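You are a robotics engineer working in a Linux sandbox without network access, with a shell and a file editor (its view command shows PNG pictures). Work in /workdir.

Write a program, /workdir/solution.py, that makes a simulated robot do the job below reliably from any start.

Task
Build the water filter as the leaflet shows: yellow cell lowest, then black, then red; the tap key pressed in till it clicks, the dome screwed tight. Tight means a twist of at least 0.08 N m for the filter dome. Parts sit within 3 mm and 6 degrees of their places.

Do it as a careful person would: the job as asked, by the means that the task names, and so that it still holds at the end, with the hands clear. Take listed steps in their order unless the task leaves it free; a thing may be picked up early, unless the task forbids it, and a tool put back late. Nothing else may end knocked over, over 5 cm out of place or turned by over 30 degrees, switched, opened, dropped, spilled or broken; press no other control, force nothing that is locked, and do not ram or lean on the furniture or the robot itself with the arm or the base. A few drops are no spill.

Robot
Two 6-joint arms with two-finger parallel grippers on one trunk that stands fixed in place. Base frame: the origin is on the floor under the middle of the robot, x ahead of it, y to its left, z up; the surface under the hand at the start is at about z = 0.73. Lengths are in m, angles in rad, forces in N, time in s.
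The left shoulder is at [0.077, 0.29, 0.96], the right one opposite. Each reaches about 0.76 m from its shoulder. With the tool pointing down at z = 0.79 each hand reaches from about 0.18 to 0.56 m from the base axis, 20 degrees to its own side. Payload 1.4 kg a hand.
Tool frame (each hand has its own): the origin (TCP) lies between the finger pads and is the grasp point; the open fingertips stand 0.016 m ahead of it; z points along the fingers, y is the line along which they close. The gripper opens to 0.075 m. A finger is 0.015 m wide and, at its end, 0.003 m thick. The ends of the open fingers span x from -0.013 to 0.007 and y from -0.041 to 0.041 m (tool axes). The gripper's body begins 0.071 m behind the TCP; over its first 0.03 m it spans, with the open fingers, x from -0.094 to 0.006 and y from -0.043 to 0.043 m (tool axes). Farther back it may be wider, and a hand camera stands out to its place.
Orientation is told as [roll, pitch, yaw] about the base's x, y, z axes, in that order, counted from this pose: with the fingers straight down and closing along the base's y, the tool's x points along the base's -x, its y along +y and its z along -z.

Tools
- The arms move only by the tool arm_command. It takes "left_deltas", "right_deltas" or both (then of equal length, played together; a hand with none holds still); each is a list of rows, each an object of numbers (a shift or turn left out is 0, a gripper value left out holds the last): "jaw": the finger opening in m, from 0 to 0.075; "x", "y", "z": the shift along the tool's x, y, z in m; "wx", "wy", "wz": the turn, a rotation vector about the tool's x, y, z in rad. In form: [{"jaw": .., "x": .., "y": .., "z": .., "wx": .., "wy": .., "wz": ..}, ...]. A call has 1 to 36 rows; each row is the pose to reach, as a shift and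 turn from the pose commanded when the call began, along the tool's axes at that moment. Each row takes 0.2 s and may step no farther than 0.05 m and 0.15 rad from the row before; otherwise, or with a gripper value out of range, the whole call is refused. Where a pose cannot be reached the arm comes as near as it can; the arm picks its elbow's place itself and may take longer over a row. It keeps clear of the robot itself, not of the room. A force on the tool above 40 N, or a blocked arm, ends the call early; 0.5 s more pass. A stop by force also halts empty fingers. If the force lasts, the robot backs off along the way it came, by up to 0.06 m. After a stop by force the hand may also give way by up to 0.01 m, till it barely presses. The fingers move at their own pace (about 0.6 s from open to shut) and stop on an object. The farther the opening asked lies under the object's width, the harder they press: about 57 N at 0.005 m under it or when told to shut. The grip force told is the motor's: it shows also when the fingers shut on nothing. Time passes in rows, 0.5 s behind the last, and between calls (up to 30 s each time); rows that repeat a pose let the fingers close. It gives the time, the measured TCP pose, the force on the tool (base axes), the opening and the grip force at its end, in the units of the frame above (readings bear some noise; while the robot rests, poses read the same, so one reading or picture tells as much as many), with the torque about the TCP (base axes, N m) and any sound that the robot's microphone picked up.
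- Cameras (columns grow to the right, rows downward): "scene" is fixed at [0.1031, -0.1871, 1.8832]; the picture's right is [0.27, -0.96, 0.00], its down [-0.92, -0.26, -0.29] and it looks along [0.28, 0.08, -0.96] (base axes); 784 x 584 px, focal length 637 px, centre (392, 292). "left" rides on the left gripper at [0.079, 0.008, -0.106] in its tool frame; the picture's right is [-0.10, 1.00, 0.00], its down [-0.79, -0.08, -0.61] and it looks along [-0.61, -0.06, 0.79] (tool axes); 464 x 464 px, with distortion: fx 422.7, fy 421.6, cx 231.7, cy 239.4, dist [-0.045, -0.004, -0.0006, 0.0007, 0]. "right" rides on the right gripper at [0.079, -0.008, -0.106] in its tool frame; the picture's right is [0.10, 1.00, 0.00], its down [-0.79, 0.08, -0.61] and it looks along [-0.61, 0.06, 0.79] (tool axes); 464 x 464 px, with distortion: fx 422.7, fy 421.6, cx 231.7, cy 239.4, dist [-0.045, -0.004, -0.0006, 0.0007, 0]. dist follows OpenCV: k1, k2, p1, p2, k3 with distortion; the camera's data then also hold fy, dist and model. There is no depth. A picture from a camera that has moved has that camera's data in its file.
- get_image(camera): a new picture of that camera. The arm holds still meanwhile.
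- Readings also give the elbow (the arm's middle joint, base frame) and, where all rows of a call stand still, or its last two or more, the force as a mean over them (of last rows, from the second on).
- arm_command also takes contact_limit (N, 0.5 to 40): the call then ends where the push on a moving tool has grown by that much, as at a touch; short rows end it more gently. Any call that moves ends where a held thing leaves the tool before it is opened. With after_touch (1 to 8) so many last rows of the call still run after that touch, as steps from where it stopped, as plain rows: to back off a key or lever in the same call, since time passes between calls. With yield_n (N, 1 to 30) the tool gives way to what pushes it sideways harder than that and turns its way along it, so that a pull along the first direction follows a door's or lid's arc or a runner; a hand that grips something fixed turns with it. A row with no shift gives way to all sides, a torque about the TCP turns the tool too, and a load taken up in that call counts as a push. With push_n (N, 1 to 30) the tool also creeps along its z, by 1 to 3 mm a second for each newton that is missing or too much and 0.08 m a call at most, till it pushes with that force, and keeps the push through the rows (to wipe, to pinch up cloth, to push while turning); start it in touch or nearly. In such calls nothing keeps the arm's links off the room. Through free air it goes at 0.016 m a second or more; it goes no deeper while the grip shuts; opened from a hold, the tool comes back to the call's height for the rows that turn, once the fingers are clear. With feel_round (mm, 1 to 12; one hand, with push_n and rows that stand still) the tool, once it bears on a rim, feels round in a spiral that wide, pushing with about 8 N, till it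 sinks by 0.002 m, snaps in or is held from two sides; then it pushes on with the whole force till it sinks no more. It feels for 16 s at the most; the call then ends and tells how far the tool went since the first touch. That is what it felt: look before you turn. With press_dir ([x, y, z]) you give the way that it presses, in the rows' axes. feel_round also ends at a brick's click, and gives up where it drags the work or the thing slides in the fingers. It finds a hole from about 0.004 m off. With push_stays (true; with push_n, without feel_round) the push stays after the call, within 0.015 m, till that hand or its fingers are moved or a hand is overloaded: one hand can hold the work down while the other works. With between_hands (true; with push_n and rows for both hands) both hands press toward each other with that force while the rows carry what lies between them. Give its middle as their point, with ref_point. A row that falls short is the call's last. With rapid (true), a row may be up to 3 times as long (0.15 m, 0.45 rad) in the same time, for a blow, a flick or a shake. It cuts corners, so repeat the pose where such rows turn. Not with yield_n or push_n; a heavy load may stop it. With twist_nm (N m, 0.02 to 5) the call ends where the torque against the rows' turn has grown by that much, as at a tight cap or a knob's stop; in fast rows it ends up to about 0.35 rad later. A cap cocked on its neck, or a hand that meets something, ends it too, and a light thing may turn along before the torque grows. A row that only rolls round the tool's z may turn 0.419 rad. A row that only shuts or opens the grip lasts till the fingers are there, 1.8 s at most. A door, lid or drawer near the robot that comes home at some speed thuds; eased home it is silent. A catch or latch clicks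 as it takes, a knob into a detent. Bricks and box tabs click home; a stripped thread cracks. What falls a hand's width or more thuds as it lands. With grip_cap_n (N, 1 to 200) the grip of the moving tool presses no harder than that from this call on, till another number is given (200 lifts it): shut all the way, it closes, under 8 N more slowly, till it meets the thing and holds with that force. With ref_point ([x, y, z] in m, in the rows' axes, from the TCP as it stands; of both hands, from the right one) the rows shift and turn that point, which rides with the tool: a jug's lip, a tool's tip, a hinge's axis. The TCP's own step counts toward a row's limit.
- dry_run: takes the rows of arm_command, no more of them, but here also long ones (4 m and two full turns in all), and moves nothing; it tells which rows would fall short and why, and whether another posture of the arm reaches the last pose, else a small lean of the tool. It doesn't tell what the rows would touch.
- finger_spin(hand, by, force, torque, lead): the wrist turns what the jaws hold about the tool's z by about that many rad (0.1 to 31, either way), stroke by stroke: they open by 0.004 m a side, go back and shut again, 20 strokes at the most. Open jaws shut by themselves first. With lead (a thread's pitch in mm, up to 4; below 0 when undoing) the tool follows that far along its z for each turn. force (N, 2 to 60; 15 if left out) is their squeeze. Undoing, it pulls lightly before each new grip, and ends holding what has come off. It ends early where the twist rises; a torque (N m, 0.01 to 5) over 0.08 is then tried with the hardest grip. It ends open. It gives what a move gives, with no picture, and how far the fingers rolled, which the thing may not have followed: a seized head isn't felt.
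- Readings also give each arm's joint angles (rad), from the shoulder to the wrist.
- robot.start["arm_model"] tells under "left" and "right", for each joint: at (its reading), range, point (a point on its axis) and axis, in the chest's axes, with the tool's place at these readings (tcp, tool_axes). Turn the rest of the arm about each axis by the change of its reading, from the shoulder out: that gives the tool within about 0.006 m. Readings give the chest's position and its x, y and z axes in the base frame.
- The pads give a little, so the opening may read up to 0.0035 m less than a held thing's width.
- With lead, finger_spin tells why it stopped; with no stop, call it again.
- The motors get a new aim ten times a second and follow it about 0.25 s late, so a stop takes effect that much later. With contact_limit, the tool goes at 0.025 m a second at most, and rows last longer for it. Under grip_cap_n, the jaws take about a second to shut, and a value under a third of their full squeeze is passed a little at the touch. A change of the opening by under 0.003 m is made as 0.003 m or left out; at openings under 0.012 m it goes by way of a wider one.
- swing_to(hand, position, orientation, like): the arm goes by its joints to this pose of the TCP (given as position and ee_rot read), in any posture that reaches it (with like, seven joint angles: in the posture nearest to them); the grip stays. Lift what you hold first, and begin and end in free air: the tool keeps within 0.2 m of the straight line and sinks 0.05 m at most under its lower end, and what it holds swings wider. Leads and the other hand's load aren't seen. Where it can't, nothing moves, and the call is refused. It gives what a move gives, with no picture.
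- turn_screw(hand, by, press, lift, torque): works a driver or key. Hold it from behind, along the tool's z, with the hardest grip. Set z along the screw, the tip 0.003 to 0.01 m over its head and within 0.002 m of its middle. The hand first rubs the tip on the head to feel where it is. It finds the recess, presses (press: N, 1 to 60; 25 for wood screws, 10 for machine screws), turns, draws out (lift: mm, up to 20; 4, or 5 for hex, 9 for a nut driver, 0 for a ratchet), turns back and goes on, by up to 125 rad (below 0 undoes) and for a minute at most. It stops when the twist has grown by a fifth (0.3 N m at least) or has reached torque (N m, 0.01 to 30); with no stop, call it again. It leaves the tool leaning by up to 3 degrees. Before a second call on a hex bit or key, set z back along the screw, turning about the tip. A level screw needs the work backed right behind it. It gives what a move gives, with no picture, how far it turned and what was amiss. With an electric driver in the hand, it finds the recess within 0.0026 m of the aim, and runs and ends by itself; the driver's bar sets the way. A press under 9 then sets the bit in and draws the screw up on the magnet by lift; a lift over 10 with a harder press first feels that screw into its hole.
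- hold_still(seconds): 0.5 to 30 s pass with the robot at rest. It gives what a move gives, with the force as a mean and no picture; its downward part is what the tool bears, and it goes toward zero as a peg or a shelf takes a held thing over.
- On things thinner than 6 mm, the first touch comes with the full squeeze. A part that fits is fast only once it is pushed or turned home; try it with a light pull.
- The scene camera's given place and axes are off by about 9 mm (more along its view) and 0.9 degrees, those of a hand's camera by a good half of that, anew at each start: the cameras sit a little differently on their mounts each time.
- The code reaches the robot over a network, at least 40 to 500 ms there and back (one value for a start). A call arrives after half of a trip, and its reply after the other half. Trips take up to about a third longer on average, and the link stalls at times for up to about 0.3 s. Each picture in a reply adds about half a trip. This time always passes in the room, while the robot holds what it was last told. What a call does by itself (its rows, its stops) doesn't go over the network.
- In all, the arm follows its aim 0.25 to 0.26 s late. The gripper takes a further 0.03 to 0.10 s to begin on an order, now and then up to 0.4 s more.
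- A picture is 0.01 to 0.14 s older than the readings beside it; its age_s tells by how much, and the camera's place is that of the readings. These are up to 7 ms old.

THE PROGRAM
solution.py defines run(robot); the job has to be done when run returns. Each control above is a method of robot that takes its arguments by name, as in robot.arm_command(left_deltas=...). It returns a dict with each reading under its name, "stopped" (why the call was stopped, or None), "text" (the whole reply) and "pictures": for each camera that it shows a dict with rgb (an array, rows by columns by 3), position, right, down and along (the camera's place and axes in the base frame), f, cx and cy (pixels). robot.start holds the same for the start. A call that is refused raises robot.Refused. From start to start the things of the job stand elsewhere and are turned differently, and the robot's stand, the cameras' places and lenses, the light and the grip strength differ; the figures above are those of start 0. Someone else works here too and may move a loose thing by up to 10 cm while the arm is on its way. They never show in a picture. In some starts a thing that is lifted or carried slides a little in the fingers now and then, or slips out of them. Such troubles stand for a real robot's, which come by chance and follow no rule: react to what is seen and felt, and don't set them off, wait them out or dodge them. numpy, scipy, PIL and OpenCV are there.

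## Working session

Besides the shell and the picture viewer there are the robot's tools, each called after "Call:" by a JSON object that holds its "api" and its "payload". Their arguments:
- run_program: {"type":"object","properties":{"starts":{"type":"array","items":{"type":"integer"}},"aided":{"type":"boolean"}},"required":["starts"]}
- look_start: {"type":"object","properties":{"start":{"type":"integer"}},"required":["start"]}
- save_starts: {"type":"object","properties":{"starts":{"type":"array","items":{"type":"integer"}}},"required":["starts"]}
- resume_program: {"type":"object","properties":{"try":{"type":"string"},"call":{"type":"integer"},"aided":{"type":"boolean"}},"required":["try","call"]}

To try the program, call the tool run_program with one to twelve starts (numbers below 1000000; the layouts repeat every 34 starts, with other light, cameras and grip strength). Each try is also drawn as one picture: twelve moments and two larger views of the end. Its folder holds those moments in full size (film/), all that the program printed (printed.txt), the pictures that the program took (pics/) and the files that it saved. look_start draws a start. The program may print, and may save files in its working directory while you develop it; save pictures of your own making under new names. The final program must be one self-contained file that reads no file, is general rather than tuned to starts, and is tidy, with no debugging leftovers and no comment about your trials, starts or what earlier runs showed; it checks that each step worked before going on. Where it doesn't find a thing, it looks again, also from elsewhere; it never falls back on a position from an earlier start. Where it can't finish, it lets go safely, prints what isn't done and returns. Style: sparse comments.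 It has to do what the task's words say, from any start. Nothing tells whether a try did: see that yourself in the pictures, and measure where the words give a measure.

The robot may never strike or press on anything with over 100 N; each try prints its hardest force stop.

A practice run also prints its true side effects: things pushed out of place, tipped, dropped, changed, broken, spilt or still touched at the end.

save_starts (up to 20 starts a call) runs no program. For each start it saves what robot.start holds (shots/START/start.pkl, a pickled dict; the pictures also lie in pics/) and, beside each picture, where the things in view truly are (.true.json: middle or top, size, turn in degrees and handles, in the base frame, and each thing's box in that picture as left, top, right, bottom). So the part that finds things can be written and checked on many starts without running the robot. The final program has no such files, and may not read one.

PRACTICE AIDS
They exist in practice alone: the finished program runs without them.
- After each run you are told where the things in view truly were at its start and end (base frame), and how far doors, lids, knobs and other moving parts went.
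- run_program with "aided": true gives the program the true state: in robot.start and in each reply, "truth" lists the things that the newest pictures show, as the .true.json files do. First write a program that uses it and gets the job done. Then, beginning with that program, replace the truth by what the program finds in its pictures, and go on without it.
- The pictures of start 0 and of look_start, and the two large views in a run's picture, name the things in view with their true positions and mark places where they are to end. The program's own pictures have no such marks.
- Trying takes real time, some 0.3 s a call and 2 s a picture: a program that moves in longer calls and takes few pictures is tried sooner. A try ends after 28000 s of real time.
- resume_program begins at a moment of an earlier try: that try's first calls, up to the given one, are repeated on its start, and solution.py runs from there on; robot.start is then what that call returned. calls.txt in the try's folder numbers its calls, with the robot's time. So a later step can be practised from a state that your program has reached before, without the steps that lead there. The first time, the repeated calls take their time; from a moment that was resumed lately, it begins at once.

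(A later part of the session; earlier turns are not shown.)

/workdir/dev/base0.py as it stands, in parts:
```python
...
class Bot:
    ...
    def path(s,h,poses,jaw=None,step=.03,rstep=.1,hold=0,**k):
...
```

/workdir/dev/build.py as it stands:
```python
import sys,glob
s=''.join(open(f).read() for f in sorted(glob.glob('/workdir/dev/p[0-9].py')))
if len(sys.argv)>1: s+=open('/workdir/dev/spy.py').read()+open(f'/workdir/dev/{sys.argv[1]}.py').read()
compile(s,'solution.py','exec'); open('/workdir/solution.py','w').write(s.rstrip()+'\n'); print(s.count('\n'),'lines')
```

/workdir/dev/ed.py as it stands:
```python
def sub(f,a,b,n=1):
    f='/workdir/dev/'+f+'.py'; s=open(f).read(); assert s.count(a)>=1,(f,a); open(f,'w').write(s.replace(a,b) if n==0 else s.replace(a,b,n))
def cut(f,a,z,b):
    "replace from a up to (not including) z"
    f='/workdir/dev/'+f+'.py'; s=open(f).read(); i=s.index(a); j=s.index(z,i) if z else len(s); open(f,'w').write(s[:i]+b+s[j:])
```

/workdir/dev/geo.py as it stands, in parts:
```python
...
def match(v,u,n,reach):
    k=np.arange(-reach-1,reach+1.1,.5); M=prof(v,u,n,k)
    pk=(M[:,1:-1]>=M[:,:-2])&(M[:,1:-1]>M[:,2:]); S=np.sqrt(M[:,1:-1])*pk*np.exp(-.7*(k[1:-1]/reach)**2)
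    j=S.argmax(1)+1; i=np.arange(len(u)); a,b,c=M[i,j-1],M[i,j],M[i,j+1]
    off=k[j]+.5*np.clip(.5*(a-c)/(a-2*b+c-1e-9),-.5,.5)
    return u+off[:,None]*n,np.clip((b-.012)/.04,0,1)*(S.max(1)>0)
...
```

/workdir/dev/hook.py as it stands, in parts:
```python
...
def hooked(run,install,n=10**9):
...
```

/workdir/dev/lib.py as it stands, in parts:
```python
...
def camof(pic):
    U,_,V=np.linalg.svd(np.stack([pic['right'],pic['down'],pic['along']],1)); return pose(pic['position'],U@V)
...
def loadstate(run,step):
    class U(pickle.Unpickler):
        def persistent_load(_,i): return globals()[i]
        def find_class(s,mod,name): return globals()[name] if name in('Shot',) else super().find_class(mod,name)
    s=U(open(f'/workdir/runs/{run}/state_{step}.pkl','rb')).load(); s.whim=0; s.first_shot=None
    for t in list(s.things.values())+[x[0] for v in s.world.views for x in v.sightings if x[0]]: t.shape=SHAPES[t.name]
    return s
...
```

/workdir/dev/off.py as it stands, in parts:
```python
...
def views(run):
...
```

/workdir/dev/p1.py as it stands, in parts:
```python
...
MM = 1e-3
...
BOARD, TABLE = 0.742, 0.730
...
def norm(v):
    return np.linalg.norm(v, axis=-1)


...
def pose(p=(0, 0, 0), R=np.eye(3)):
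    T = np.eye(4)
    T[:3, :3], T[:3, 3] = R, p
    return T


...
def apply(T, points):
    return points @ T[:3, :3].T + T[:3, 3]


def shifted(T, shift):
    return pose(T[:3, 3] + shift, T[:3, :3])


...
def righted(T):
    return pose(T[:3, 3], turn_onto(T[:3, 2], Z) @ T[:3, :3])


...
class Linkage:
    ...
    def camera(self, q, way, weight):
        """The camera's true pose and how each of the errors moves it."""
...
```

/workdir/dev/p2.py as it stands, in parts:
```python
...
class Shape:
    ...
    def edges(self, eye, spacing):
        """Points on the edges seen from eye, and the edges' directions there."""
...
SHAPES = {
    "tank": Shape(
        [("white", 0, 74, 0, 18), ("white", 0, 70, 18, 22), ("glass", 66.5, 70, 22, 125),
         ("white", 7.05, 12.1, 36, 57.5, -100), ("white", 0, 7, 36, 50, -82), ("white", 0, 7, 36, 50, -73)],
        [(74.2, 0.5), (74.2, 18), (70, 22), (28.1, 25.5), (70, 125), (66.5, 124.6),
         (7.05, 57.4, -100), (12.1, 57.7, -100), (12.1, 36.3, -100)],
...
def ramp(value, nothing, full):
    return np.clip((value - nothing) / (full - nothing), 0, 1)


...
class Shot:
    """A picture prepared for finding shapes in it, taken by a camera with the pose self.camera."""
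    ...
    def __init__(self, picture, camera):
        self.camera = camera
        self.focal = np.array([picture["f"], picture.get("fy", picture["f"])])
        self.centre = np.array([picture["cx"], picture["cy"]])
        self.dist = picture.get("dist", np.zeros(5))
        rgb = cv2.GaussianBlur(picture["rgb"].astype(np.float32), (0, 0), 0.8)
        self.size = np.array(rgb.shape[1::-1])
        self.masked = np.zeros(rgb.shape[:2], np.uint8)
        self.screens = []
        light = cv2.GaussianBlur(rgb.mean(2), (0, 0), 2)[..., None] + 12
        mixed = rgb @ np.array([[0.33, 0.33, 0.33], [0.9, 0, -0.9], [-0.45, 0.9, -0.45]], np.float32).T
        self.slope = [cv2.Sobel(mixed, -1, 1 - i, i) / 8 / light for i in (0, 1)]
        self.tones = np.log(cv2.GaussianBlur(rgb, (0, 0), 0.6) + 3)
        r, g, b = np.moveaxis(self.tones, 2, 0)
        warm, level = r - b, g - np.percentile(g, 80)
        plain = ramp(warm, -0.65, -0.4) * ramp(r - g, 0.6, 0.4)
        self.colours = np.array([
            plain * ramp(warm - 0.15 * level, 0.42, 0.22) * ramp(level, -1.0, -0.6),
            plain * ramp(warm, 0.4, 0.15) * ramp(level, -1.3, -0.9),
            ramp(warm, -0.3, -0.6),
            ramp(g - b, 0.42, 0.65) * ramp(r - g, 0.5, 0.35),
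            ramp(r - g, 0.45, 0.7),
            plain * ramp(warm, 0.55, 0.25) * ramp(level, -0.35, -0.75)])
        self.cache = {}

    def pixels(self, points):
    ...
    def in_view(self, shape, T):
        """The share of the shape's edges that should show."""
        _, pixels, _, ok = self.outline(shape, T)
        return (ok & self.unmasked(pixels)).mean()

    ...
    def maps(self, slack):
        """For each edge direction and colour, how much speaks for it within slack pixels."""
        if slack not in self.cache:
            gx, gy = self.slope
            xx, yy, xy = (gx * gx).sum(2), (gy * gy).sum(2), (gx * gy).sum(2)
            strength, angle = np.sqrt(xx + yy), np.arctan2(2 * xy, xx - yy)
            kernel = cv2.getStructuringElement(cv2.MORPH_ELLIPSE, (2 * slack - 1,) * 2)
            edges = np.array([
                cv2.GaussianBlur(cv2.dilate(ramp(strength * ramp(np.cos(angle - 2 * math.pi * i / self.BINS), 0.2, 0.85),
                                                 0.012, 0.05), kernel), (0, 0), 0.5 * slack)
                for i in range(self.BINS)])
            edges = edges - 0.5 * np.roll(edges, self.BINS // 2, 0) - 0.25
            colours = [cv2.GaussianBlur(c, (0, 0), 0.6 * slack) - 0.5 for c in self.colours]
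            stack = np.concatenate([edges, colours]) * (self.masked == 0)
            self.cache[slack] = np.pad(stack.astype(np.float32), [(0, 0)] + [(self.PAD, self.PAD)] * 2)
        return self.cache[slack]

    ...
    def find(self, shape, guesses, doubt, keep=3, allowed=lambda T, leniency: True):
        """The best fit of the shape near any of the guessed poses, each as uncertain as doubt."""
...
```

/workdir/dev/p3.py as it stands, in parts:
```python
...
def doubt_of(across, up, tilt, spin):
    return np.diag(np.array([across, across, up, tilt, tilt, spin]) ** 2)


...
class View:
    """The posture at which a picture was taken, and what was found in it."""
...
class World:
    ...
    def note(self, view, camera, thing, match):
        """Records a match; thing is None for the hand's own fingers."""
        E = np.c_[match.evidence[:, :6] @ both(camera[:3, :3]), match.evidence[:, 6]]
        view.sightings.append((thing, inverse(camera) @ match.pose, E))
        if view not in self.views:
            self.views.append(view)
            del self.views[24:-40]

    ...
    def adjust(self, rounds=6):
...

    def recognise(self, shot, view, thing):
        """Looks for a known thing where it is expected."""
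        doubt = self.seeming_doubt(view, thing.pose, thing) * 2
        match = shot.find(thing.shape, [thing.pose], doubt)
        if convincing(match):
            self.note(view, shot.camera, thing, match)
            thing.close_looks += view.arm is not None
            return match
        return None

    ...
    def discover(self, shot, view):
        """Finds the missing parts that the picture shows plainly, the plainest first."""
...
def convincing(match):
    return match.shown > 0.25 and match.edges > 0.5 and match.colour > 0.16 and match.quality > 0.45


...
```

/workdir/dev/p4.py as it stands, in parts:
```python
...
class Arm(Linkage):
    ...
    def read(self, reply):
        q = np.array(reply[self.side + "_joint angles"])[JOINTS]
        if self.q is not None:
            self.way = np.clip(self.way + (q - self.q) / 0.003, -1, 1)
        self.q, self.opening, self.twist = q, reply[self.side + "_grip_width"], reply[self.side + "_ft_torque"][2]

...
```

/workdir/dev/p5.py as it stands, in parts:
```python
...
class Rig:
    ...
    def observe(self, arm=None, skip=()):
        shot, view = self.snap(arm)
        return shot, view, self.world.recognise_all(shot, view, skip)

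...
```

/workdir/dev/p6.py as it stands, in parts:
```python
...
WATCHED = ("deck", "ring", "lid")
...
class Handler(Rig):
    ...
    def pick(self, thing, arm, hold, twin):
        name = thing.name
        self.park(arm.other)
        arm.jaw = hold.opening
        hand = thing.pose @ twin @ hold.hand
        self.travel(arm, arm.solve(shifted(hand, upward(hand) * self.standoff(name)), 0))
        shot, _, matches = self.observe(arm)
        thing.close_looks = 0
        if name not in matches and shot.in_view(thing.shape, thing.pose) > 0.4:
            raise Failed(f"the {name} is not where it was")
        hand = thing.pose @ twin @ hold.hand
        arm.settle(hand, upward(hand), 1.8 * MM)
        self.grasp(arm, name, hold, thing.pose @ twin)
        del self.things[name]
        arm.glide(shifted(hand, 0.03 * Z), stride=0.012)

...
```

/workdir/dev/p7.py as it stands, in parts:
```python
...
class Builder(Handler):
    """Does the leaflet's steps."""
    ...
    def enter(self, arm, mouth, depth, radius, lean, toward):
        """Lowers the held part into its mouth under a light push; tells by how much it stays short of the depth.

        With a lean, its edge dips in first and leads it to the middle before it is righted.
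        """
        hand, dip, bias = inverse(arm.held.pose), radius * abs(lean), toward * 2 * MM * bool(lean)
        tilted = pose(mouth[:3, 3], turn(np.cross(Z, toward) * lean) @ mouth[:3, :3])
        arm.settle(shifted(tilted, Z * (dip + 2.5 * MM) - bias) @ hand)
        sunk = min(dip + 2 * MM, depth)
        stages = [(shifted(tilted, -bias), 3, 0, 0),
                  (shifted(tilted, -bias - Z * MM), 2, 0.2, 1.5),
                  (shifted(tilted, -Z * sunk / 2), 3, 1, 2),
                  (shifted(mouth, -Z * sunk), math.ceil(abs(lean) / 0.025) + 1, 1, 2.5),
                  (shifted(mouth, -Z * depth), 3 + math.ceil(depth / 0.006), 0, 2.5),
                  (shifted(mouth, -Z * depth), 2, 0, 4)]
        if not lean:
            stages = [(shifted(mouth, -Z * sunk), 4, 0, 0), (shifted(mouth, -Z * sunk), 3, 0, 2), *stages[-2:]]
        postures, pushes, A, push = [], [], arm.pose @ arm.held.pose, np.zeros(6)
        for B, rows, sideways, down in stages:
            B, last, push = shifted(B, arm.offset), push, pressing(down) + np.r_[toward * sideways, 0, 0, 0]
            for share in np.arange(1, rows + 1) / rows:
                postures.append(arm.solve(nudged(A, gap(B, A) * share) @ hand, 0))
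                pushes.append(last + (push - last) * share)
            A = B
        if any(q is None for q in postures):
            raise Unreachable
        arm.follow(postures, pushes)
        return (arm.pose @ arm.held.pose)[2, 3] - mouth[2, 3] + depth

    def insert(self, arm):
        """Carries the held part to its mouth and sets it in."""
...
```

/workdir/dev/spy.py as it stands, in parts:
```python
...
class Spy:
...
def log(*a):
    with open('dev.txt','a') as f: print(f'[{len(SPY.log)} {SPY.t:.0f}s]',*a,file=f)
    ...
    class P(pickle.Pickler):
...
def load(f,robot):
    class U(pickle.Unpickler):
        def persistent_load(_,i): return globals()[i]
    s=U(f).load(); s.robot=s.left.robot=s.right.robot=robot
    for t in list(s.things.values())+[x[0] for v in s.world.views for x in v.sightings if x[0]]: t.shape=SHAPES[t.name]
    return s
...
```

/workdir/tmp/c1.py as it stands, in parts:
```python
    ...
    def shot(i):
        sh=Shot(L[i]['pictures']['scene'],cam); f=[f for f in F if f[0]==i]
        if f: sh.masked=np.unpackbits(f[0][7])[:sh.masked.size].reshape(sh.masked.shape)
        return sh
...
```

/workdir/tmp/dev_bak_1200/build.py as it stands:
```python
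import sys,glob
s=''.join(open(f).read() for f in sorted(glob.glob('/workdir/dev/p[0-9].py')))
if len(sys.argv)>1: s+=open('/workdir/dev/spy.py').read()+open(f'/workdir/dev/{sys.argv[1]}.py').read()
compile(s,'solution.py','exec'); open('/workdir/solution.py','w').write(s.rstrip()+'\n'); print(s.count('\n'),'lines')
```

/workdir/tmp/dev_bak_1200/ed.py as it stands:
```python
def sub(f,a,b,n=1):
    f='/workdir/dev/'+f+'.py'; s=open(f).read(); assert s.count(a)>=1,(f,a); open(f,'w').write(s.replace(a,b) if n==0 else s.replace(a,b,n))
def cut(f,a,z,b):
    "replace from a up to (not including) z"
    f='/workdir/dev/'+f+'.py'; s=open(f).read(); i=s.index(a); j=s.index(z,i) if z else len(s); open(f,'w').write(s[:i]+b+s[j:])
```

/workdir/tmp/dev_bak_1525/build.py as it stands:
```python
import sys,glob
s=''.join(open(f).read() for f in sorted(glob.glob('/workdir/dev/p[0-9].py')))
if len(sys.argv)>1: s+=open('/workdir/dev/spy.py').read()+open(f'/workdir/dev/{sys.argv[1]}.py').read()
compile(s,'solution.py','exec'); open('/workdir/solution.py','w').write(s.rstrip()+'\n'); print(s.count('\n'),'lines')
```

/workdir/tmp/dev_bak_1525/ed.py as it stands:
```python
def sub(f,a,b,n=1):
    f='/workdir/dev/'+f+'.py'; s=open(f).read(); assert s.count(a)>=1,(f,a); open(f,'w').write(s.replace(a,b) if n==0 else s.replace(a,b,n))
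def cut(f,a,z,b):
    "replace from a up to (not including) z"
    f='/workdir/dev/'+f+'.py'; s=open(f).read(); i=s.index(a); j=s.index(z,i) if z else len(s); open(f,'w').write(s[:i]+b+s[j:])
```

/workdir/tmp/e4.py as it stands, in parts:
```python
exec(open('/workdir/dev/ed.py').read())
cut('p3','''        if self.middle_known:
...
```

```bash
cd /workdir; python dev/sumry.py 019; cd runs/019_start116; ls; tail -12 dev.txt; tail -5 calls.txt | cut -c1-250; cat printed.txt
```

```text
## 019_start105 calls 416 tank moved [0. 0.] 0.0 key yaw 90.0 ok 
   black [160 329s] FAIL in pick : the black did not come to lie well in the fingers @ ['pick:1548', 'grasp:1560', 'pinch:1556']
   lid [383 757s] [stop] stopped in row 6 (right hand): the held thing left the tool; the commanded pose is now the measured one
   lid [383 757s] FAIL in fit : the lid slipped out of the fingers @ ['fit:1984', 'insert:1882', 'travel:1245', '_follow:2118']
## 019_start106 calls 380 tank moved [1. 0.] 0.0 key yaw 89.0 OFF [('black', [-1.0, 3.0, -0.0], 0)]
   ring [347 664s] gauge 1 SLID [ 2. -0.1 -3.1 0.1 -6.7 6.5]
## 019_start114 calls 414 tank moved [ 0. -1.] 0.0 key yaw 89.0 OFF [('yellow', [1.0, -3.0, -0.0], 0), ('black', [1.0, -3.0, -0.0], 0)]
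   key [43 110s] [stop] stopped in row 8 (right hand): the held thing left the tool; the commanded pose is now the measured one
   key [43 110s] FAIL in hand_over : the key slipped out of the fingers @ ['hand_over:1809', 'travel:1245', '_follow:2118', 'follow:1038']
   case [102 253s] [stop] stopped in row 6 (left hand): the held thing left the tool; the commanded pose is now the measured one
   case [102 253s] [txt] heard: thud
   case [102 253s] FAIL in fit : the case slipped out of the fingers @ ['fit:1984', 'insert:1882', 'travel:1245', '_follow:2118']
/workdir/runs/019_start116 no log
## 019_start120 calls 394 tank moved [0. 0.] 0.0 key yaw 91.0 ok 
## 019_start121 calls 395 tank moved [0. 0.] 0.0 key yaw 90.0 ok 
   ring [349 676s] gauge 1 SLID [ 3.4 0. -3.2 -8.5 -2.2 2.1]
## 019_start122 calls 396 tank moved [0. 0.] 0.0 key yaw 92.0 ok 
   key [63 152s] gauge 1 SLID [ 1.5 0.5 -3.2 -15.6 0.6 13.3]
## 019_start123 calls 377 tank moved [0. 0.] 0.0 key yaw 91.0 ok 
## 019_start124 calls 376 tank moved [0. 0.] 0.0 key yaw 89.0 ok 
   ring [334 602s] gauge 1 SLID [ 3. 1.6 -5.1 -25.2 1.6 14.6]
## 019_start126 calls 415 tank moved [0. 0.] 0.0 key yaw 90.0 ok 
   case [88 196s] [stop] stopped in row 3 (left hand): the held thing left the tool; the commanded pose is now the measured one
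   case [88 196s] FAIL in pick : the case slipped out of the fingers @ ['pick:1550', 'glide:1049', '_follow:2118', 'follow:1038']
   deck [126 279s] [stop] stopped in row 6 (right hand): the held thing left the tool; the commanded pose is now the measured one
   deck [126 279s] FAIL in fit : the deck slipped out of the fingers @ ['fit:1984', 'insert:1882', 'travel:1245', '_follow:2118']
   sleeve [171 370s] gauge 1 SLID [-1.3 0.4 -2.1 -1.4 10.5 -1. ]
## 019_start127 calls 382 tank moved [0. 0.] 0.0 key yaw 90.0 ok 
   ring [351 688s] enter lean 0.05 depth 7.7 short 0.1 [-1. -0.3 8.6 9.7]
## 019_start128 calls 382 tank moved [0. 0.] 0.0 key yaw 90.0 ok 
calls.txt
dev.txt
film
film.png
pics
printed.txt
solution.py
state_black.pkl
state_case.pkl
state_deck.pkl
state_dome.pkl
state_key.pkl
state_red.pkl
state_sleeve.pkl
state_yellow.pkl
[154 281s] == black
[163 298s]  pick black left awk 0.25 w 31.6/31.6 [-0.4 -0.5  0.5]
[172 312s]  enter lean 0 depth 7.4 short 0.1 [-1.7 -0.5 -0.1  9.6]
[175 315s]  check black True [ 0.2 -0.6 20.   0.  -0. ] true ([-1, 0, 64], 0, -120.0)
[175 315s] == red
[183 329s]  pick red right awk 0.62 w 31.2/31.2 [-0.5  0.1 -1.7]
[195 351s]  enter lean 0 depth 6.6 short -0.9 [-1.2 -1.1 -9.4 -0.8]
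[198 353s]  check red True [ -1.7  -2.4   2.2 -18.8  10.9] true ([-1, 1, 84], 0, 80.0)
[198 353s] == dome
[202 364s]   FAIL in pick : the dome is not where it was @ ['pick:1545']
[209 382s]  inspect dome [0.252 0.042 0.771] True ('tilt 0', array([-177.6,  -58.6,  -33.7])) ([-178, -59, -33], 0, 57.0)
[212 393s]   FAIL in pick : the dome is not where it was @ ['pick:1545']
213 394.9 s arm_command
214 400.1 s arm_command
215 400.2 s get_image
216 404.6 s arm_command
217 404.7 s get_image
the dome is not where it was; trying again
the dome is not where it was; trying again
```

View /workdir/runs/019_start116/film.png

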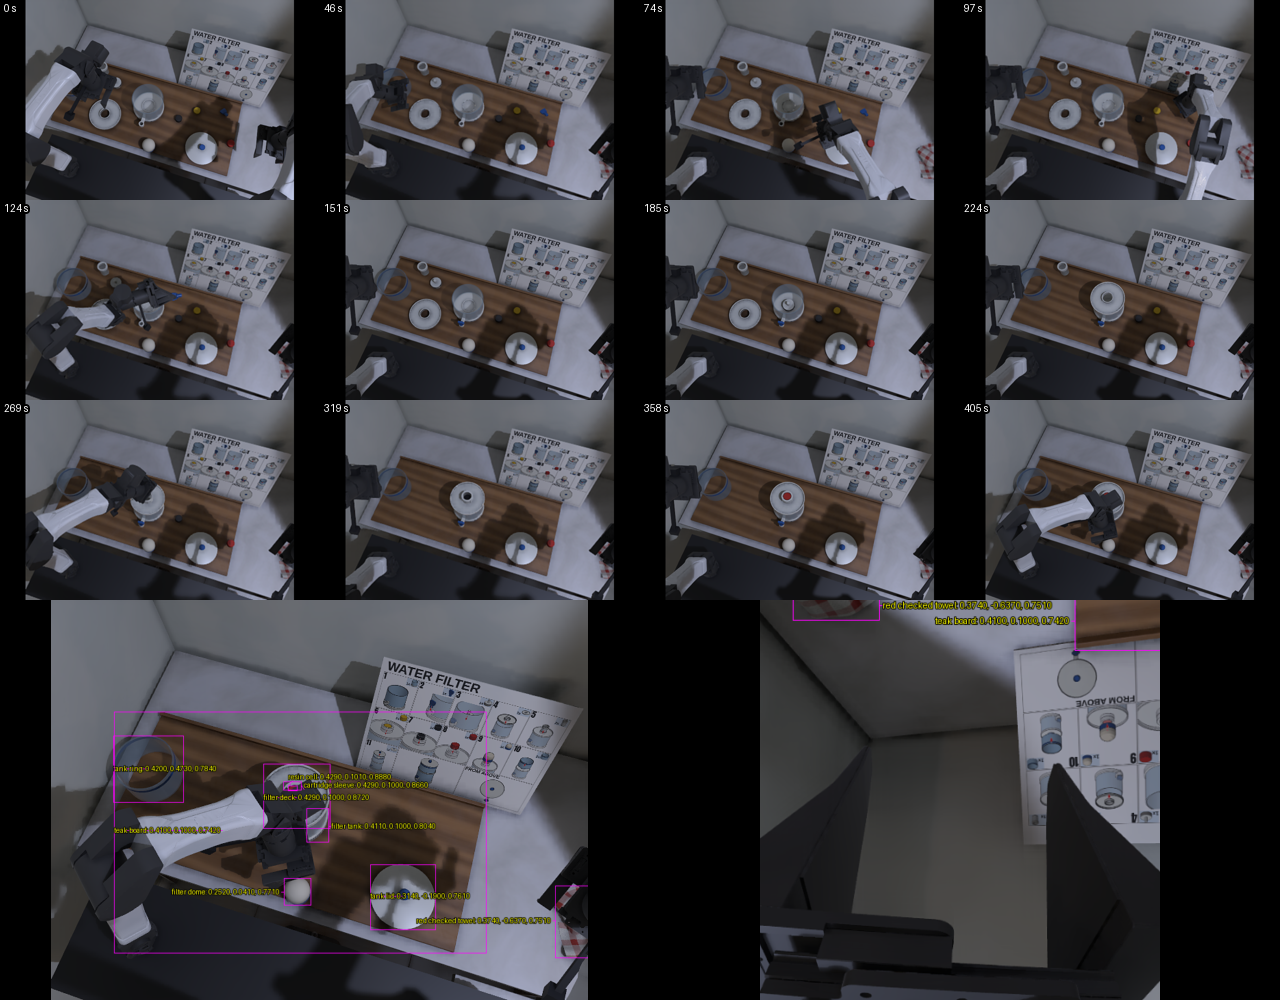

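```bash
cd /workdir; free -m; cat /sys/fs/cgroup/memory.max /sys/fs/cgroup/memory.peak /sys/fs/cgroup/memory.events 2>/dev/null; dmesg 2>/dev/null | tail -5; ls runs/019_start116/pics | tail -16; cat dev/lib.py | head -70; cat dev/hook.py
```

```text
               total        used        free      shared  buff/cache   available
Mem:            3984         349        2661          13        1210        3634
Swap:              0           0           0
231_scene.json
231_scene.png
233_right.json
233_right.png
236_scene.json
236_scene.png
238_left.json
238_left.png
240_left.json
240_left.png
244_right.json
244_right.png
247_scene.json
247_scene.png
249_left.json
249_left.png
import sys,os,pickle,json,glob,time
os.environ['OMP_NUM_THREADS']='1'; os.environ['OPENBLAS_NUM_THREADS']='1'
sys.path.insert(0,'/workdir/dev')
for _f in sorted(glob.glob('/workdir/dev/p[0-9].py')): exec(compile(open(_f).read(),_f,'exec'))
from sheet import sheet
np.set_printoptions(precision=4,suppress=True,linewidth=170); cv2.setNumThreads(1)
SHORT={'filter tank':'tank','tap key':'key','mineral stone case':'case','filter deck':'deck','cartridge sleeve':'sleeve','sand cell':'yellow','charcoal cell':'black','resin cell':'red','filter dome':'dome','tank ring':'ring','tank lid':'lid','teak board':'board'}
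def camof(pic):
    U,_,V=np.linalg.svd(np.stack([pic['right'],pic['down'],pic['along']],1)); return pose(pic['position'],U@V)
def draw(shot,rgb,items,scale=1):
    im=np.clip(rgb[:,:,::-1]*min(2.,235/np.percentile(rgb,99.5)),0,255).astype(np.uint8); im=cv2.resize(im,None,fx=scale,fy=scale,interpolation=cv2.INTER_CUBIC)
    for k in cv2.findContours(cv2.resize(shot.masked,im.shape[1::-1]),cv2.RETR_LIST,cv2.CHAIN_APPROX_SIMPLE)[0]: cv2.polylines(im,[k],True,(160,0,160))
    for shape,T,txt in items:
        if T is None: continue
        _,u,_,ok=shot.outline(shape,T)
        for p in u[ok&shot.in_picture(u)]: cv2.circle(im,tuple((((p+.5)*scale-.5)*8).astype(int).tolist()),5,(0,255,0),-1,cv2.LINE_AA,3)
        c=shot.pixels(T[:3,3])*scale
        if abs(c).max()<3000: cv2.putText(im,txt,tuple(c.astype(int).tolist()),0,.4,(0,255,255),1)
    return im
IDX=[0,1,3,4,5,6]
def logviews(run):
    s,L=pickle.load(open(f'/workdir/runs/{run}/log.pkl','rb')); last=dict(s); V=[]; way={h:np.zeros(6) for h in('left','right')}; TT={}
    for l in [s]+L:
        for t in l.get('truth',[]):
            if t['name'] in SHORT: TT.setdefault(SHORT[t['name']],t)
    for i,l in enumerate(L):
        if 't' in l:
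            for h in way:
                d=(np.array(l[h+'_joint angles'])-last[h+'_joint angles'])[IDX]; way[h]=np.clip(way[h]+d/.004,-1,1)
        last.update(l); TT.update({SHORT[t['name']]:t for t in l.get('truth',[]) if t['name'] in SHORT})
        for c,p in l.get('pictures',{}).items():
            v=dict(i=i,cam=c,pic=p,tag=l.get('tag'),truth=dict(TT))
            if c!='scene': v.update(q=np.array(last[c+'_joint angles'])[IDX],way=way[c].copy(),w=last[c+'_grip_width'])
            V.append(v)
    return s,V
def replay(run,h):
    s,L=pickle.load(open(f'/workdir/runs/{run}/log.pkl','rb')); K=Linkage(h)
    P=lambda o:pose(o[h+'_position'],Rotation.from_euler('xyz',o[h+'_ee_rot']).as_matrix()@FINGERS_DOWN); T=P(s); out=[]
    for i,l in enumerate(L):
        if l['call']=='arm_command' and h+'_deltas' in l['args']:
            rows=[T@pose([r[c] for c in 'xyz'],turn([r['w'+c] for c in 'xyz'])) for r in l['args'][h+'_deltas']]; T=P(l) if l['stopped'] else rows[-1]
            out.append(dict(i=i,tag=l['tag'],cmd=np.array([K.solve_nominal(r) for r in rows]),q=K.solve_nominal(P(l)),l=l))
    return out
def fitsheet(run,idx,cols=4,scale=1,out='/workdir/tmp/s.png',only=None):
    s,L=pickle.load(open(f'/workdir/runs/{run}/log.pkl','rb')); F=pickle.load(open(f'/workdir/runs/{run}/fits.pkl','rb')); ims=[]
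    for i in idx:
        cam,p=next(iter(L[i]['pictures'].items())); sh=Shot(p,np.eye(4)); it=[]; txt=[]
        for f in F:
            if f[0]==i and f[1] and (not only or f[1] in only):
                sh.masked=np.unpackbits(f[7])[:sh.masked.size].reshape(sh.masked.shape); it.append((SHAPES[f[1]],f[2],'')); txt.append('%s %.2f %.2f %.2f'%(f[1],*f[3:6]))
        im=draw(sh,p['rgb'],it,scale)
        if cam=='scene': im=cv2.resize(im[int(100*scale):int(564*scale),int(120*scale):int(584*scale)],(round(464*scale),)*2)
        else: im=im[::-1,::-1].copy()
        for k,t in enumerate([f'{i} {cam} {L[i]["tag"]}']+txt): cv2.putText(im,t,(3,12+12*k),0,.4,(0,255,255),1)
        ims.append(im)
    while len(ims)%cols: ims.append(ims[0]*0)
    if os.path.exists(out): os.remove(out)
    cv2.imwrite(out,np.vstack([np.hstack(ims[k:k+cols]) for k in range(0,len(ims),cols)]))
def pics(run,tag=None):
    s,L=pickle.load(open(f'/workdir/runs/{run}/log.pkl','rb')); return [i for i,l in enumerate(L) if l.get('pictures') and (tag is None or l['tag']==tag)]
def loadstate(run,step):
    class U(pickle.Unpickler):
        def persistent_load(_,i): return globals()[i]
        def find_class(s,mod,name): return globals()[name] if name in('Shot',) else super().find_class(mod,name)
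    s=U(open(f'/workdir/runs/{run}/state_{step}.pkl','rb')).load(); s.whim=0; s.first_shot=None
    for t in list(s.things.values())+[x[0] for v in s.world.views for x in v.sightings if x[0]]: t.shape=SHAPES[t.name]
    return s
_LOGS={}
def goto(b,run,i):
    "sets the arms to the readings before call i and lets get_image return that call's picture"
# hooked(run, install): replays a run's own solution.py on its logged replies; install(module, robot, out) may wrap methods and append to out
import types,copy
def hooked(run,install,n=10**9):
    start,L=pickle.load(open(f'/workdir/runs/{run}/log.pkl','rb')); cwd=os.getcwd(); d=f'/workdir/tmp/rep{os.getpid()}'; os.makedirs(d,exist_ok=True); os.chdir(d)
    m=types.ModuleType('old'); sys.modules['old']=m; exec(compile(open(f'/workdir/runs/{run}/solution.py').read(),'old','exec'),m.__dict__); out=[]
    class Halt(BaseException): pass
    class R:
        Refused=type('Refused',(Exception,),{}); i=0
        def __getattr__(s,name):
            def g(**k):
                if s.i>=min(n,len(L)): raise Halt
                o=L[s.i]; s.i+=1; assert o['call']==name,(s.i,name); return o
            return g
    r=R(); r.start=start; r.L=L; install(m,r,out); m.SPY=m.Spy(r)
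    try: m._run(m.SPY)
    except Halt: pass
    except AssertionError as e: print('diverged',run,e)
    os.chdir(cwd); os.system('rm -rf '+d); return out
```

```bash
cd /workdir; ls runs/019_start116/pics/*.png | tail -9; python - <<'E'
import cv2,numpy as np,glob
fs=sorted(glob.glob('runs/019_start116/pics/*.png'))[-8:]
ims=[cv2.imread(f) for f in fs if 'scene' not in f][-4:]
cv2.imwrite('tmp/s.png',np.hstack([np.clip(i[::-1,::-1]*1.5,0,255).astype(np.uint8) for i in ims]))
E
cat > tmp/mem.py <<'E'
import sys,resource; sys.path.insert(0,'/workdir/dev')
exec(open('/workdir/dev/lib.py').read()); exec(open('/workdir/dev/hook.py').read())
print('before',resource.getrusage(0).ru_maxrss/1e3)
def inst(m,r,out): print('loaded',resource.getrusage(0).ru_maxrss/1e3)
hooked('019_start123',inst,140); print('after',resource.getrusage(0).ru_maxrss/1e3)
E
python tmp/mem.py
```

```text
runs/019_start116/pics/229_right.png
runs/019_start116/pics/231_scene.png
runs/019_start116/pics/233_right.png
runs/019_start116/pics/236_scene.png
runs/019_start116/pics/238_left.png
runs/019_start116/pics/240_left.png
runs/019_start116/pics/244_right.png
runs/019_start116/pics/247_scene.png
runs/019_start116/pics/249_left.png
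before 89.744
loaded 180.652
after 523.492
```

View /workdir/tmp/s.png

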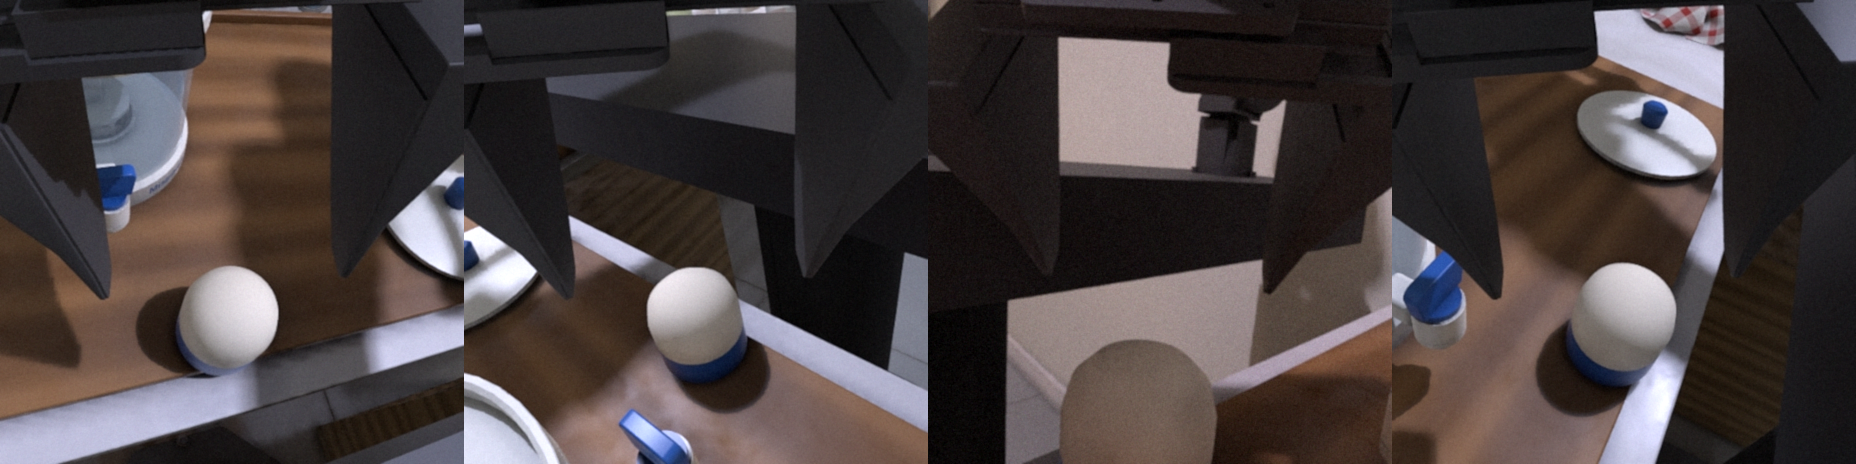

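```bash
cd /workdir; cat > tmp/t1.py <<'E'
exec(open('/workdir/dev/lib.py').read())
d='/workdir/runs/019_start116/pics/'
for f in ('233_right','244_right','238_left','249_left'):
    p=json.load(open(d+f+'.json')); p['rgb']=cv2.imread(d+f+'.png')[:,:,::-1].copy(); p['dist']=np.array(p['dist'])
    sh=Shot(p,camof(p)); T=pose([.252,.041,BOARD])
    gs=[shifted(T,sh.camera[:3,2]*z) for z in (-.02,-.01,0,.01,.02)]
    m=sh.find(SHAPES['dome'],gs,doubt_of(.012,.012,.05,.01),5); print(f,'%.2f %.2f %.2f'%(m.edges,m.colour,m.shown))
    if m.pose is not None:
        u=sh.pixels(apply(m.pose,np.array([0,0,.058]))).astype(int); print('   tones',sh.tones[max(u[1]-0,0),u[0]], 'g80',np.percentile(sh.tones[...,1],80))
import collections
S=collections.defaultdict(list)
for run in sorted(glob.glob('/workdir/runs/01[459]_start*')):
    if not os.path.exists(run+'/fits.pkl'): continue
    for f in pickle.load(open(run+'/fits.pkl','rb')):
        if f[1] and f[3]>.75 and f[5]>.3 and norm(f[2][:3,3])<.24: S[f[1]].append(f[4])
for n,v in S.items(): v=np.array(v); print(n,len(v),'colour pct',np.percentile(v,[1,5,25,50]).round(2),'<.16: %.3f'%(v<.16).mean())
E
python tmp/t1.py
```

```text
233_right 0.83 0.06 0.42
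   tones [4.312  4.1727 4.0462] g80 4.3508983
244_right 0.83 0.03 0.43
   tones [4.2749 4.1336 4.0039] g80 4.297667
238_left 0.94 0.54 1.00
   tones [5.0513 5.0222 5.0505] g80 4.270278
249_left 0.87 0.73 1.00
   tones [4.9984 4.9718 4.9998] g80 4.2578893
lid 266 colour pct [0.7  0.73 0.79 0.83] <.16: 0.000
sleeve 207 colour pct [0.36 0.43 0.49 0.57] <.16: 0.000
yellow 266 colour pct [0.81 0.86 0.93 0.95] <.16: 0.000
key 526 colour pct [0.5  0.73 0.83 0.87] <.16: 0.000
case 189 colour pct [0.36 0.44 0.5  0.75] <.16: 0.000
deck 546 colour pct [0.24 0.35 0.62 0.76] <.16: 0.004
black 261 colour pct [0.48 0.6  0.7  0.8 ] <.16: 0.000
red 326 colour pct [0.76 0.82 0.92 0.95] <.16: 0.000
dome 501 colour pct [0.39 0.5  0.66 0.71] <.16: 0.000
ring 1 colour pct [0.77 0.77 0.77 0.77] <.16: 0.000
```

```bash
cd /workdir; python - <<'E'
exec(open('/workdir/dev/ed.py').read())
sub('p2','''np.pad(stack.astype(np.float32), [(0, 0)]''','''np.pad((127 * stack).round().astype(np.int8), [(0, 0)]''')
sub('p3','''    def recognise(self, shot, view, thing):
        """Looks for a known thing where it is expected."""''','''    def recognise(self, shot, view, thing, by_outline=False):
        """Looks for a known thing where it is expected; by its outline alone if it may have its background's colour."""''')
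sub('p3','''        if convincing(match):
            self.note(view, shot.camera, thing, match)''','''        if convincing(match) or by_outline and match.shown > 0.25 and match.edges > 0.72:
            self.note(view, shot.camera, thing, match)''')
sub('p6','''        shot, _, matches = self.observe(arm)
        thing.close_looks = 0
        if name not in matches and shot.in_view(thing.shape, thing.pose) > 0.4:
''','''        shot, view, matches = self.observe(arm)
        seen = name in matches or self.world.recognise(shot, view, thing, by_outline=True)
        self.world.adjust(1)
        thing.close_looks = 0
        if not seen and shot.in_view(thing.shape, thing.pose) > 0.4:
''')
E
cat > tmp/mem2.py <<'E'
import sys,resource,tracemalloc; sys.path.insert(0,'/workdir/dev')
exec(open('/workdir/dev/lib.py').read())
R=lambda s:print(s,round(resource.getrusage(0).ru_maxrss/1e3),'traced peak',round(tracemalloc.get_traced_memory()[1]/1e6),tracemalloc.reset_peak() or '')
tracemalloc.start()
class Rb: start=pickle.load(open('/workdir/shots/3/start.pkl','rb'))
R('start'); b=Builder(Rb); R('init')
p=Rb.start['pictures']['scene']; sh=Shot(p,b.world.scene); R('shot'); sh.maps(1); R('maps'); b.world.discover(sh,View()); R('discover'); print(list(b.things))
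E
python tmp/mem2.py
```

```text
start 93 traced peak 3 
init 134 traced peak 37 
shot 153 traced peak 60 
maps 257 traced peak 142 
discover 257 traced peak 47 
['lid', 'sleeve', 'yellow', 'red', 'key', 'dome', 'black']
```

```bash
cd /workdir; python - <<'E'
exec(open('/workdir/dev/ed.py').read())
cut('p2','''            edges = np.array([
''','''        return self.cache[slack]''','''            edges = [
                cv2.GaussianBlur(cv2.dilate(ramp(strength * ramp(np.cos(angle - 2 * math.pi * i / self.BINS), 0.2, 0.85),
                                                 0.012, 0.05), kernel), (0, 0), 0.5 * slack)
                for i in range(self.BINS)]
            layers = itertools.chain((edges[i] - 0.5 * edges[i - self.BINS // 2] - 0.25 for i in range(self.BINS)),
                                     (cv2.GaussianBlur(colour, (0, 0), 0.6 * slack) - 0.5 for colour in self.colours))
            self.cache[slack] = np.array([np.pad((127 * layer).round().astype(np.int8) * (self.masked == 0), self.PAD)
                                          for layer in layers])
''')
sub('p2','''ramp(level, -0.35, -0.75)])''','''ramp(level, -0.35, -0.75)], np.float32)''')
E
python tmp/mem2.py; python dev/build.py x7
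nohup sh -c 'for i in $(seq 1 400); do echo $(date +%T) $(free -m | awk "/Mem/{print \$3}") $(ps -eo rss,comm --sort=-rss | head -4 | tail -3 | tr "\n" " "); sleep 10; done' > tmp/memlog.txt 2>&1 &
echo started
```

```text
start 93 traced peak 3 
init 133 traced peak 37 
shot 153 traced peak 60 
maps 179 traced peak 84 
discover 180 traced peak 47 
['lid', 'sleeve', 'yellow', 'red', 'key', 'dome', 'black']
2165 lines
started
```

```bash
cd /workdir; cat > dev/offs.py <<'E'
# offs.py GLOB: true offsets (mm) of the parts from the tank's axis when last seen
import sys,glob,pickle,numpy as np
SHORT={'filter tank':'tank','tap key':'key','mineral stone case':'case','filter deck':'deck','cartridge sleeve':'sleeve','sand cell':'yellow','charcoal cell':'black','resin cell':'red','filter dome':'dome','tank ring':'ring','tank lid':'lid'}
N=['case','deck','sleeve','yellow','black','red','dome','ring','lid']; P=dict(sleeve='deck',yellow='sleeve',black='sleeve',red='sleeve',dome='deck',ring='deck',lid='ring')
A={n:[] for n in N}; B={n:[] for n in N}
for d in sorted(glob.glob(f'/workdir/runs/{sys.argv[1]}_start*')):
    try: s,L=pickle.load(open(d+'/log.pkl','rb'))
    except Exception: continue
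    T={}; o={}; r={}
    for l in [s]+L:
        now={SHORT[t['name']]:t for t in l.get('truth',[]) if t['name'] in SHORT}; T.update(now)
        if 'tank' not in T: continue
        a=np.radians(T['tank']['yaw']+90); ax=np.array(T['tank']['centre'][:2])+.019*np.array([np.cos(a),np.sin(a)])
        for n in N:
            if n in now:
                o[n]=(np.array(now[n]['centre'][:2])-ax)*1e3
                if P.get(n) in T: r[n]=(np.array(now[n]['centre'][:2])-T[P[n]]['centre'][:2])*1e3
    if len(sys.argv)>2: print(d.split('/')[-1],' '.join('%s(%d,%d)'%(n[:2],*o[n].round()) for n in N if n in o))
    for n in o:
        if np.hypot(*o[n])<8: A[n].append(o[n]); B[n].append(r.get(n,o[n]))
for n in N:
    a,b=np.array(A[n]),np.array(B[n]); print(n,len(a),'from axis: mean',a.mean(0).round(1),'rms %.1f'%np.sqrt((a**2).sum(1).mean()),'top',np.sort(np.hypot(*a.T))[-4:].round(1),'| from base: mean',b.mean(0).round(1),'rms %.1f'%np.sqrt((b**2).sum(1).mean()),'top',np.sort(np.hypot(*b.T))[-3:].round(1))
E
python dev/offs.py '01[4589]'
```

```text
case 35 from axis: mean [-0.5  0.1] rms 0.9 top [1.4 1.4 1.4 1.4] | from base: mean [-0.5  0.1] rms 0.9 top [1.4 1.4 1.4]
deck 34 from axis: mean [0.1 0.7] rms 1.2 top [1.4 1.7 2.  2.2] | from base: mean [0.1 0.7] rms 1.2 top [1.7 2.  2.2]
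sleeve 33 from axis: mean [0.2 0.3] rms 1.2 top [1.4 2.  2.2 2.2] | from base: mean [-0.3 -0.2] rms 0.8 top [1.4 1.4 1.4]
yellow 33 from axis: mean [-0.7 -0.1] rms 2.0 top [3.  3.2 3.2 3.2] | from base: mean [-0.2 -0.4] rms 1.1 top [1.4 2.  2. ]
black 33 from axis: mean [-0.8  0.3] rms 2.0 top [3.2 3.2 3.2 3.2] | from base: mean [-0.3 -0.1] rms 1.1 top [1.4 1.4 1.4]
red 33 from axis: mean [0.6 0.1] rms 1.7 top [2.2 2.2 2.2 2.2] | from base: mean [ 0.3 -0.2] rms 1.1 top [1.4 1.4 1.4]
dome 32 from axis: mean [0.2 0.7] rms 1.2 top [1.4 1.7 2.  2.2] | from base: mean [0. 0.] rms 0.0 top [0. 0. 0.]
ring 33 from axis: mean [-0.5 -0.1] rms 1.4 top [2.2 2.2 2.8 3. ] | from base: mean [-0.6 -0.8] rms 1.4 top [2.  2.2 2.2]
lid 33 from axis: mean [0.1 0.3] rms 1.8 top [2.8 2.8 3.  3.2] | from base: mean [0.5 0.4] rms 1.3 top [2.  2.2 2.2]
```

```bash
cd /workdir; cat > tmp/t2.py <<'E'
exec(open('/workdir/dev/lib.py').read())
E=[]
for d in sorted(glob.glob('/workdir/runs/01[59]_start*')):
    run=d.split('/')[-1]
    if not os.path.exists(d+'/state_lid.pkl'): continue
    b=loadstate(run,'lid'); s,L=pickle.load(open(d+'/log.pkl','rb')); T={}
    for l in L:
        if l['tag']=='lid' and l['call']=='arm_command': break
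        T.update({SHORT[t['name']]:t for t in l.get('truth',[]) if t['name'] in SHORT})
    a=np.radians(T['tank']['yaw']+90); ax=np.array(T['tank']['centre'][:2])+.019*np.array([np.cos(a),np.sin(a)])
    out=run[4:]+' true deck %s ring %s |'%tuple(((np.array(T[n]['centre'][:2])-ax)*1e3).round() for n in('deck','ring'))
    for v in b.world.views[-3:]:
        S={t.name:t for t,_,_ in v.sightings if t}
        if 'tank' in S: out+=' '+(v.arm.side[0] if v.arm else 's')+':'+' '.join(n[0]+str(((S[n].middle-S['tank'].middle)[:2]*1e3).round(1)) for n in('deck','ring') if n in S)
        else: out+=' '+(v.arm.side[0] if v.arm else 's')+':notank'
    print(out)
E
python tmp/t2.py | tr -s ' '
```

```text
start1 true deck [0. 0.] ring [ 1. -2.] | l:notank r:d[0.3 0.1] r[-2.9 0.7] r:d[-0.2 0.4] r[1. 0.5]
start10 true deck [-0. 1.] ring [-0. 0.] | l:notank r:d[-0.3 0.7] r[-3.3 3.6] r:d[-0.3 0.6] r[1.2 1. ]
start11 true deck [0. 1.] ring [1. 0.] | l:notank r:d[1.3 0.1] r[-2.1 2.1] r:d[0.5 0.5] r[2. 0.6]
start13 true deck [-0. 1.] ring [1. 0.] | l:notank r:d[0. 0.5] r[-3.4 3.6] r:d[-0.1 0.7] r[1.2 0.9]
start17 true deck [-1. 1.] ring [-0. 1.] | l:notank r:d[-0.2 0.4] r[-3. 0.3] r:d[-0.5 0.7] r[0.6 1.2]
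start2 true deck [0. 1.] ring [1. 0.] | l:notank r:d[0.4 0.6] r[0.7 5.9] r:d[-0.1 0.7] r[1.4 1. ]
start27 true deck [1. 1.] ring [2. 1.] | l:notank r:d[0.2 0.7] r[-1.2 2.2] r:d[0.2 0.6] r[2.1 1. ]
start29 true deck [0. 1.] ring [0. 2.] | l:notank r:d[-0. 0.4] r[-2.9 0.6] r:d[-0.1 0.6] r[0. 2.]
start30 true deck [ 0. -1.] ring [ 0. -1.] | l:notank r:d[ 0.1 -0. ] r:d[-0.3 0.4] r[0.5 0.8]
start7 true deck [0. 1.] ring [1. 0.] | l:notank r:d[0.6 0.3] r[-0.9 1.6] r:d[0.4 0.4] r[1.3 0.2]
start8 true deck [1. 2.] ring [2. 1.] | l:notank r:d[0.8 0.3] r[-4.9 4.5] r:d[0.2 0.7] r[1.9 0.9]
start9 true deck [-0. 1.] ring [1. 1.] | l:notank r:d[-0. 0.7] r[-1.7 2.3] r:d[-0. 0.8] r[0.9 1. ]
start105 true deck [1. 1.] ring [1. 0.] | r:d[0.5 0.4] r[-3. 0.4] l:notank r:d[-0. 0.6] r[0.8 1.2]
start106 true deck [1. 0.] ring [1. 1.] | r:d[0.5 0.5] l:notank r:d[0.6 0.2] r[0.9 2.1]
start114 true deck [1. 0.] ring [1. 0.] | r:d[0.5 0.2] r[-3.9 1.1] l:notank r:d[0.5 0.2] r[0.4 0.5]
start120 true deck [0. 1.] ring [-2. 1.] | r:notank l:notank r:notank
start121 true deck [0. 1.] ring [1. 1.] | l:notank r:d[-0. 0.3] r[0.4 3.2] l:notank
start122 true deck [-0. 1.] ring [2. 2.] | r:d[0.5 0.6] r[-1.9 0.1] l:notank r:d[0.2 0.6] r[1.6 1.5]
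start123 true deck [2. 0.] ring [ 2. -1.] | r:d[0.8 0.1] r[-0.4 -2.4] l:notank r:d[0.6 0. ] r[1.7 0. ]
start124 true deck [1. 1.] ring [3. 0.] | r:d[0.8 0.2] r[-2.1 1.8] l:notank r:d[0.5 0.4] r[1.9 1.6]
start126 true deck [1. 1.] ring [-0. 1.] | r:d[0.4 0.6] r[2. 3.7] l:notank r:d[0.4 0.5] r[-0.3 1.5]
start127 true deck [-1. 1.] ring [0. 0.] | l:notank r:d[0.5 0.3] r[-5.8 1.6] l:notank
start128 true deck [-0. 1.] ring [1. 0.] | r:d[0.7 0.4] r[-0.7 -0.8] l:notank r:d[-0.1 0.5] r[0.5 1.7]
```

```bash
cd /workdir; python - <<'E'
exec(open('/workdir/dev/ed.py').read())
sub('p7','''        With a lean, its edge dips in first and leads it to the middle before it is righted.
        """
''','''        With a lean, its edge dips in first and leads it to the middle before it is righted.
        A wide part is drawn towards the tank's axis, so that the play in the joints doesn't add up.
        """
''')
sub('p7','''        sunk = min(dip + 2 * MM, depth)
''','''        sunk = min(dip + 2 * MM, depth)
        inward = np.clip((self.things["tank"].pose - mouth)[:3, 3] * [1, 1, 0], -1.5 * MM, 1.5 * MM)
        seated = shifted(mouth, -Z * depth + inward * (arm.held.name in WATCHED))
''')
sub('p7','''                  (shifted(mouth, -Z * depth), 3 + math.ceil(depth / 0.006), 0, 2.5),
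                  (shifted(mouth, -Z * depth), 2, 0, 4)]''','''                  (seated, 3 + math.ceil(depth / 0.006), 0, 2.5),
                  (seated, 2, 0, 4)]''')
E
python dev/build.py x7; cat tmp/memlog.txt | tail -2
```

```text
2168 lines
15:46:49 363 15748 python3.13 14116 process_api 4200 sh
15:46:59 337 15748 python3.13 14116 process_api 4200 sh
```

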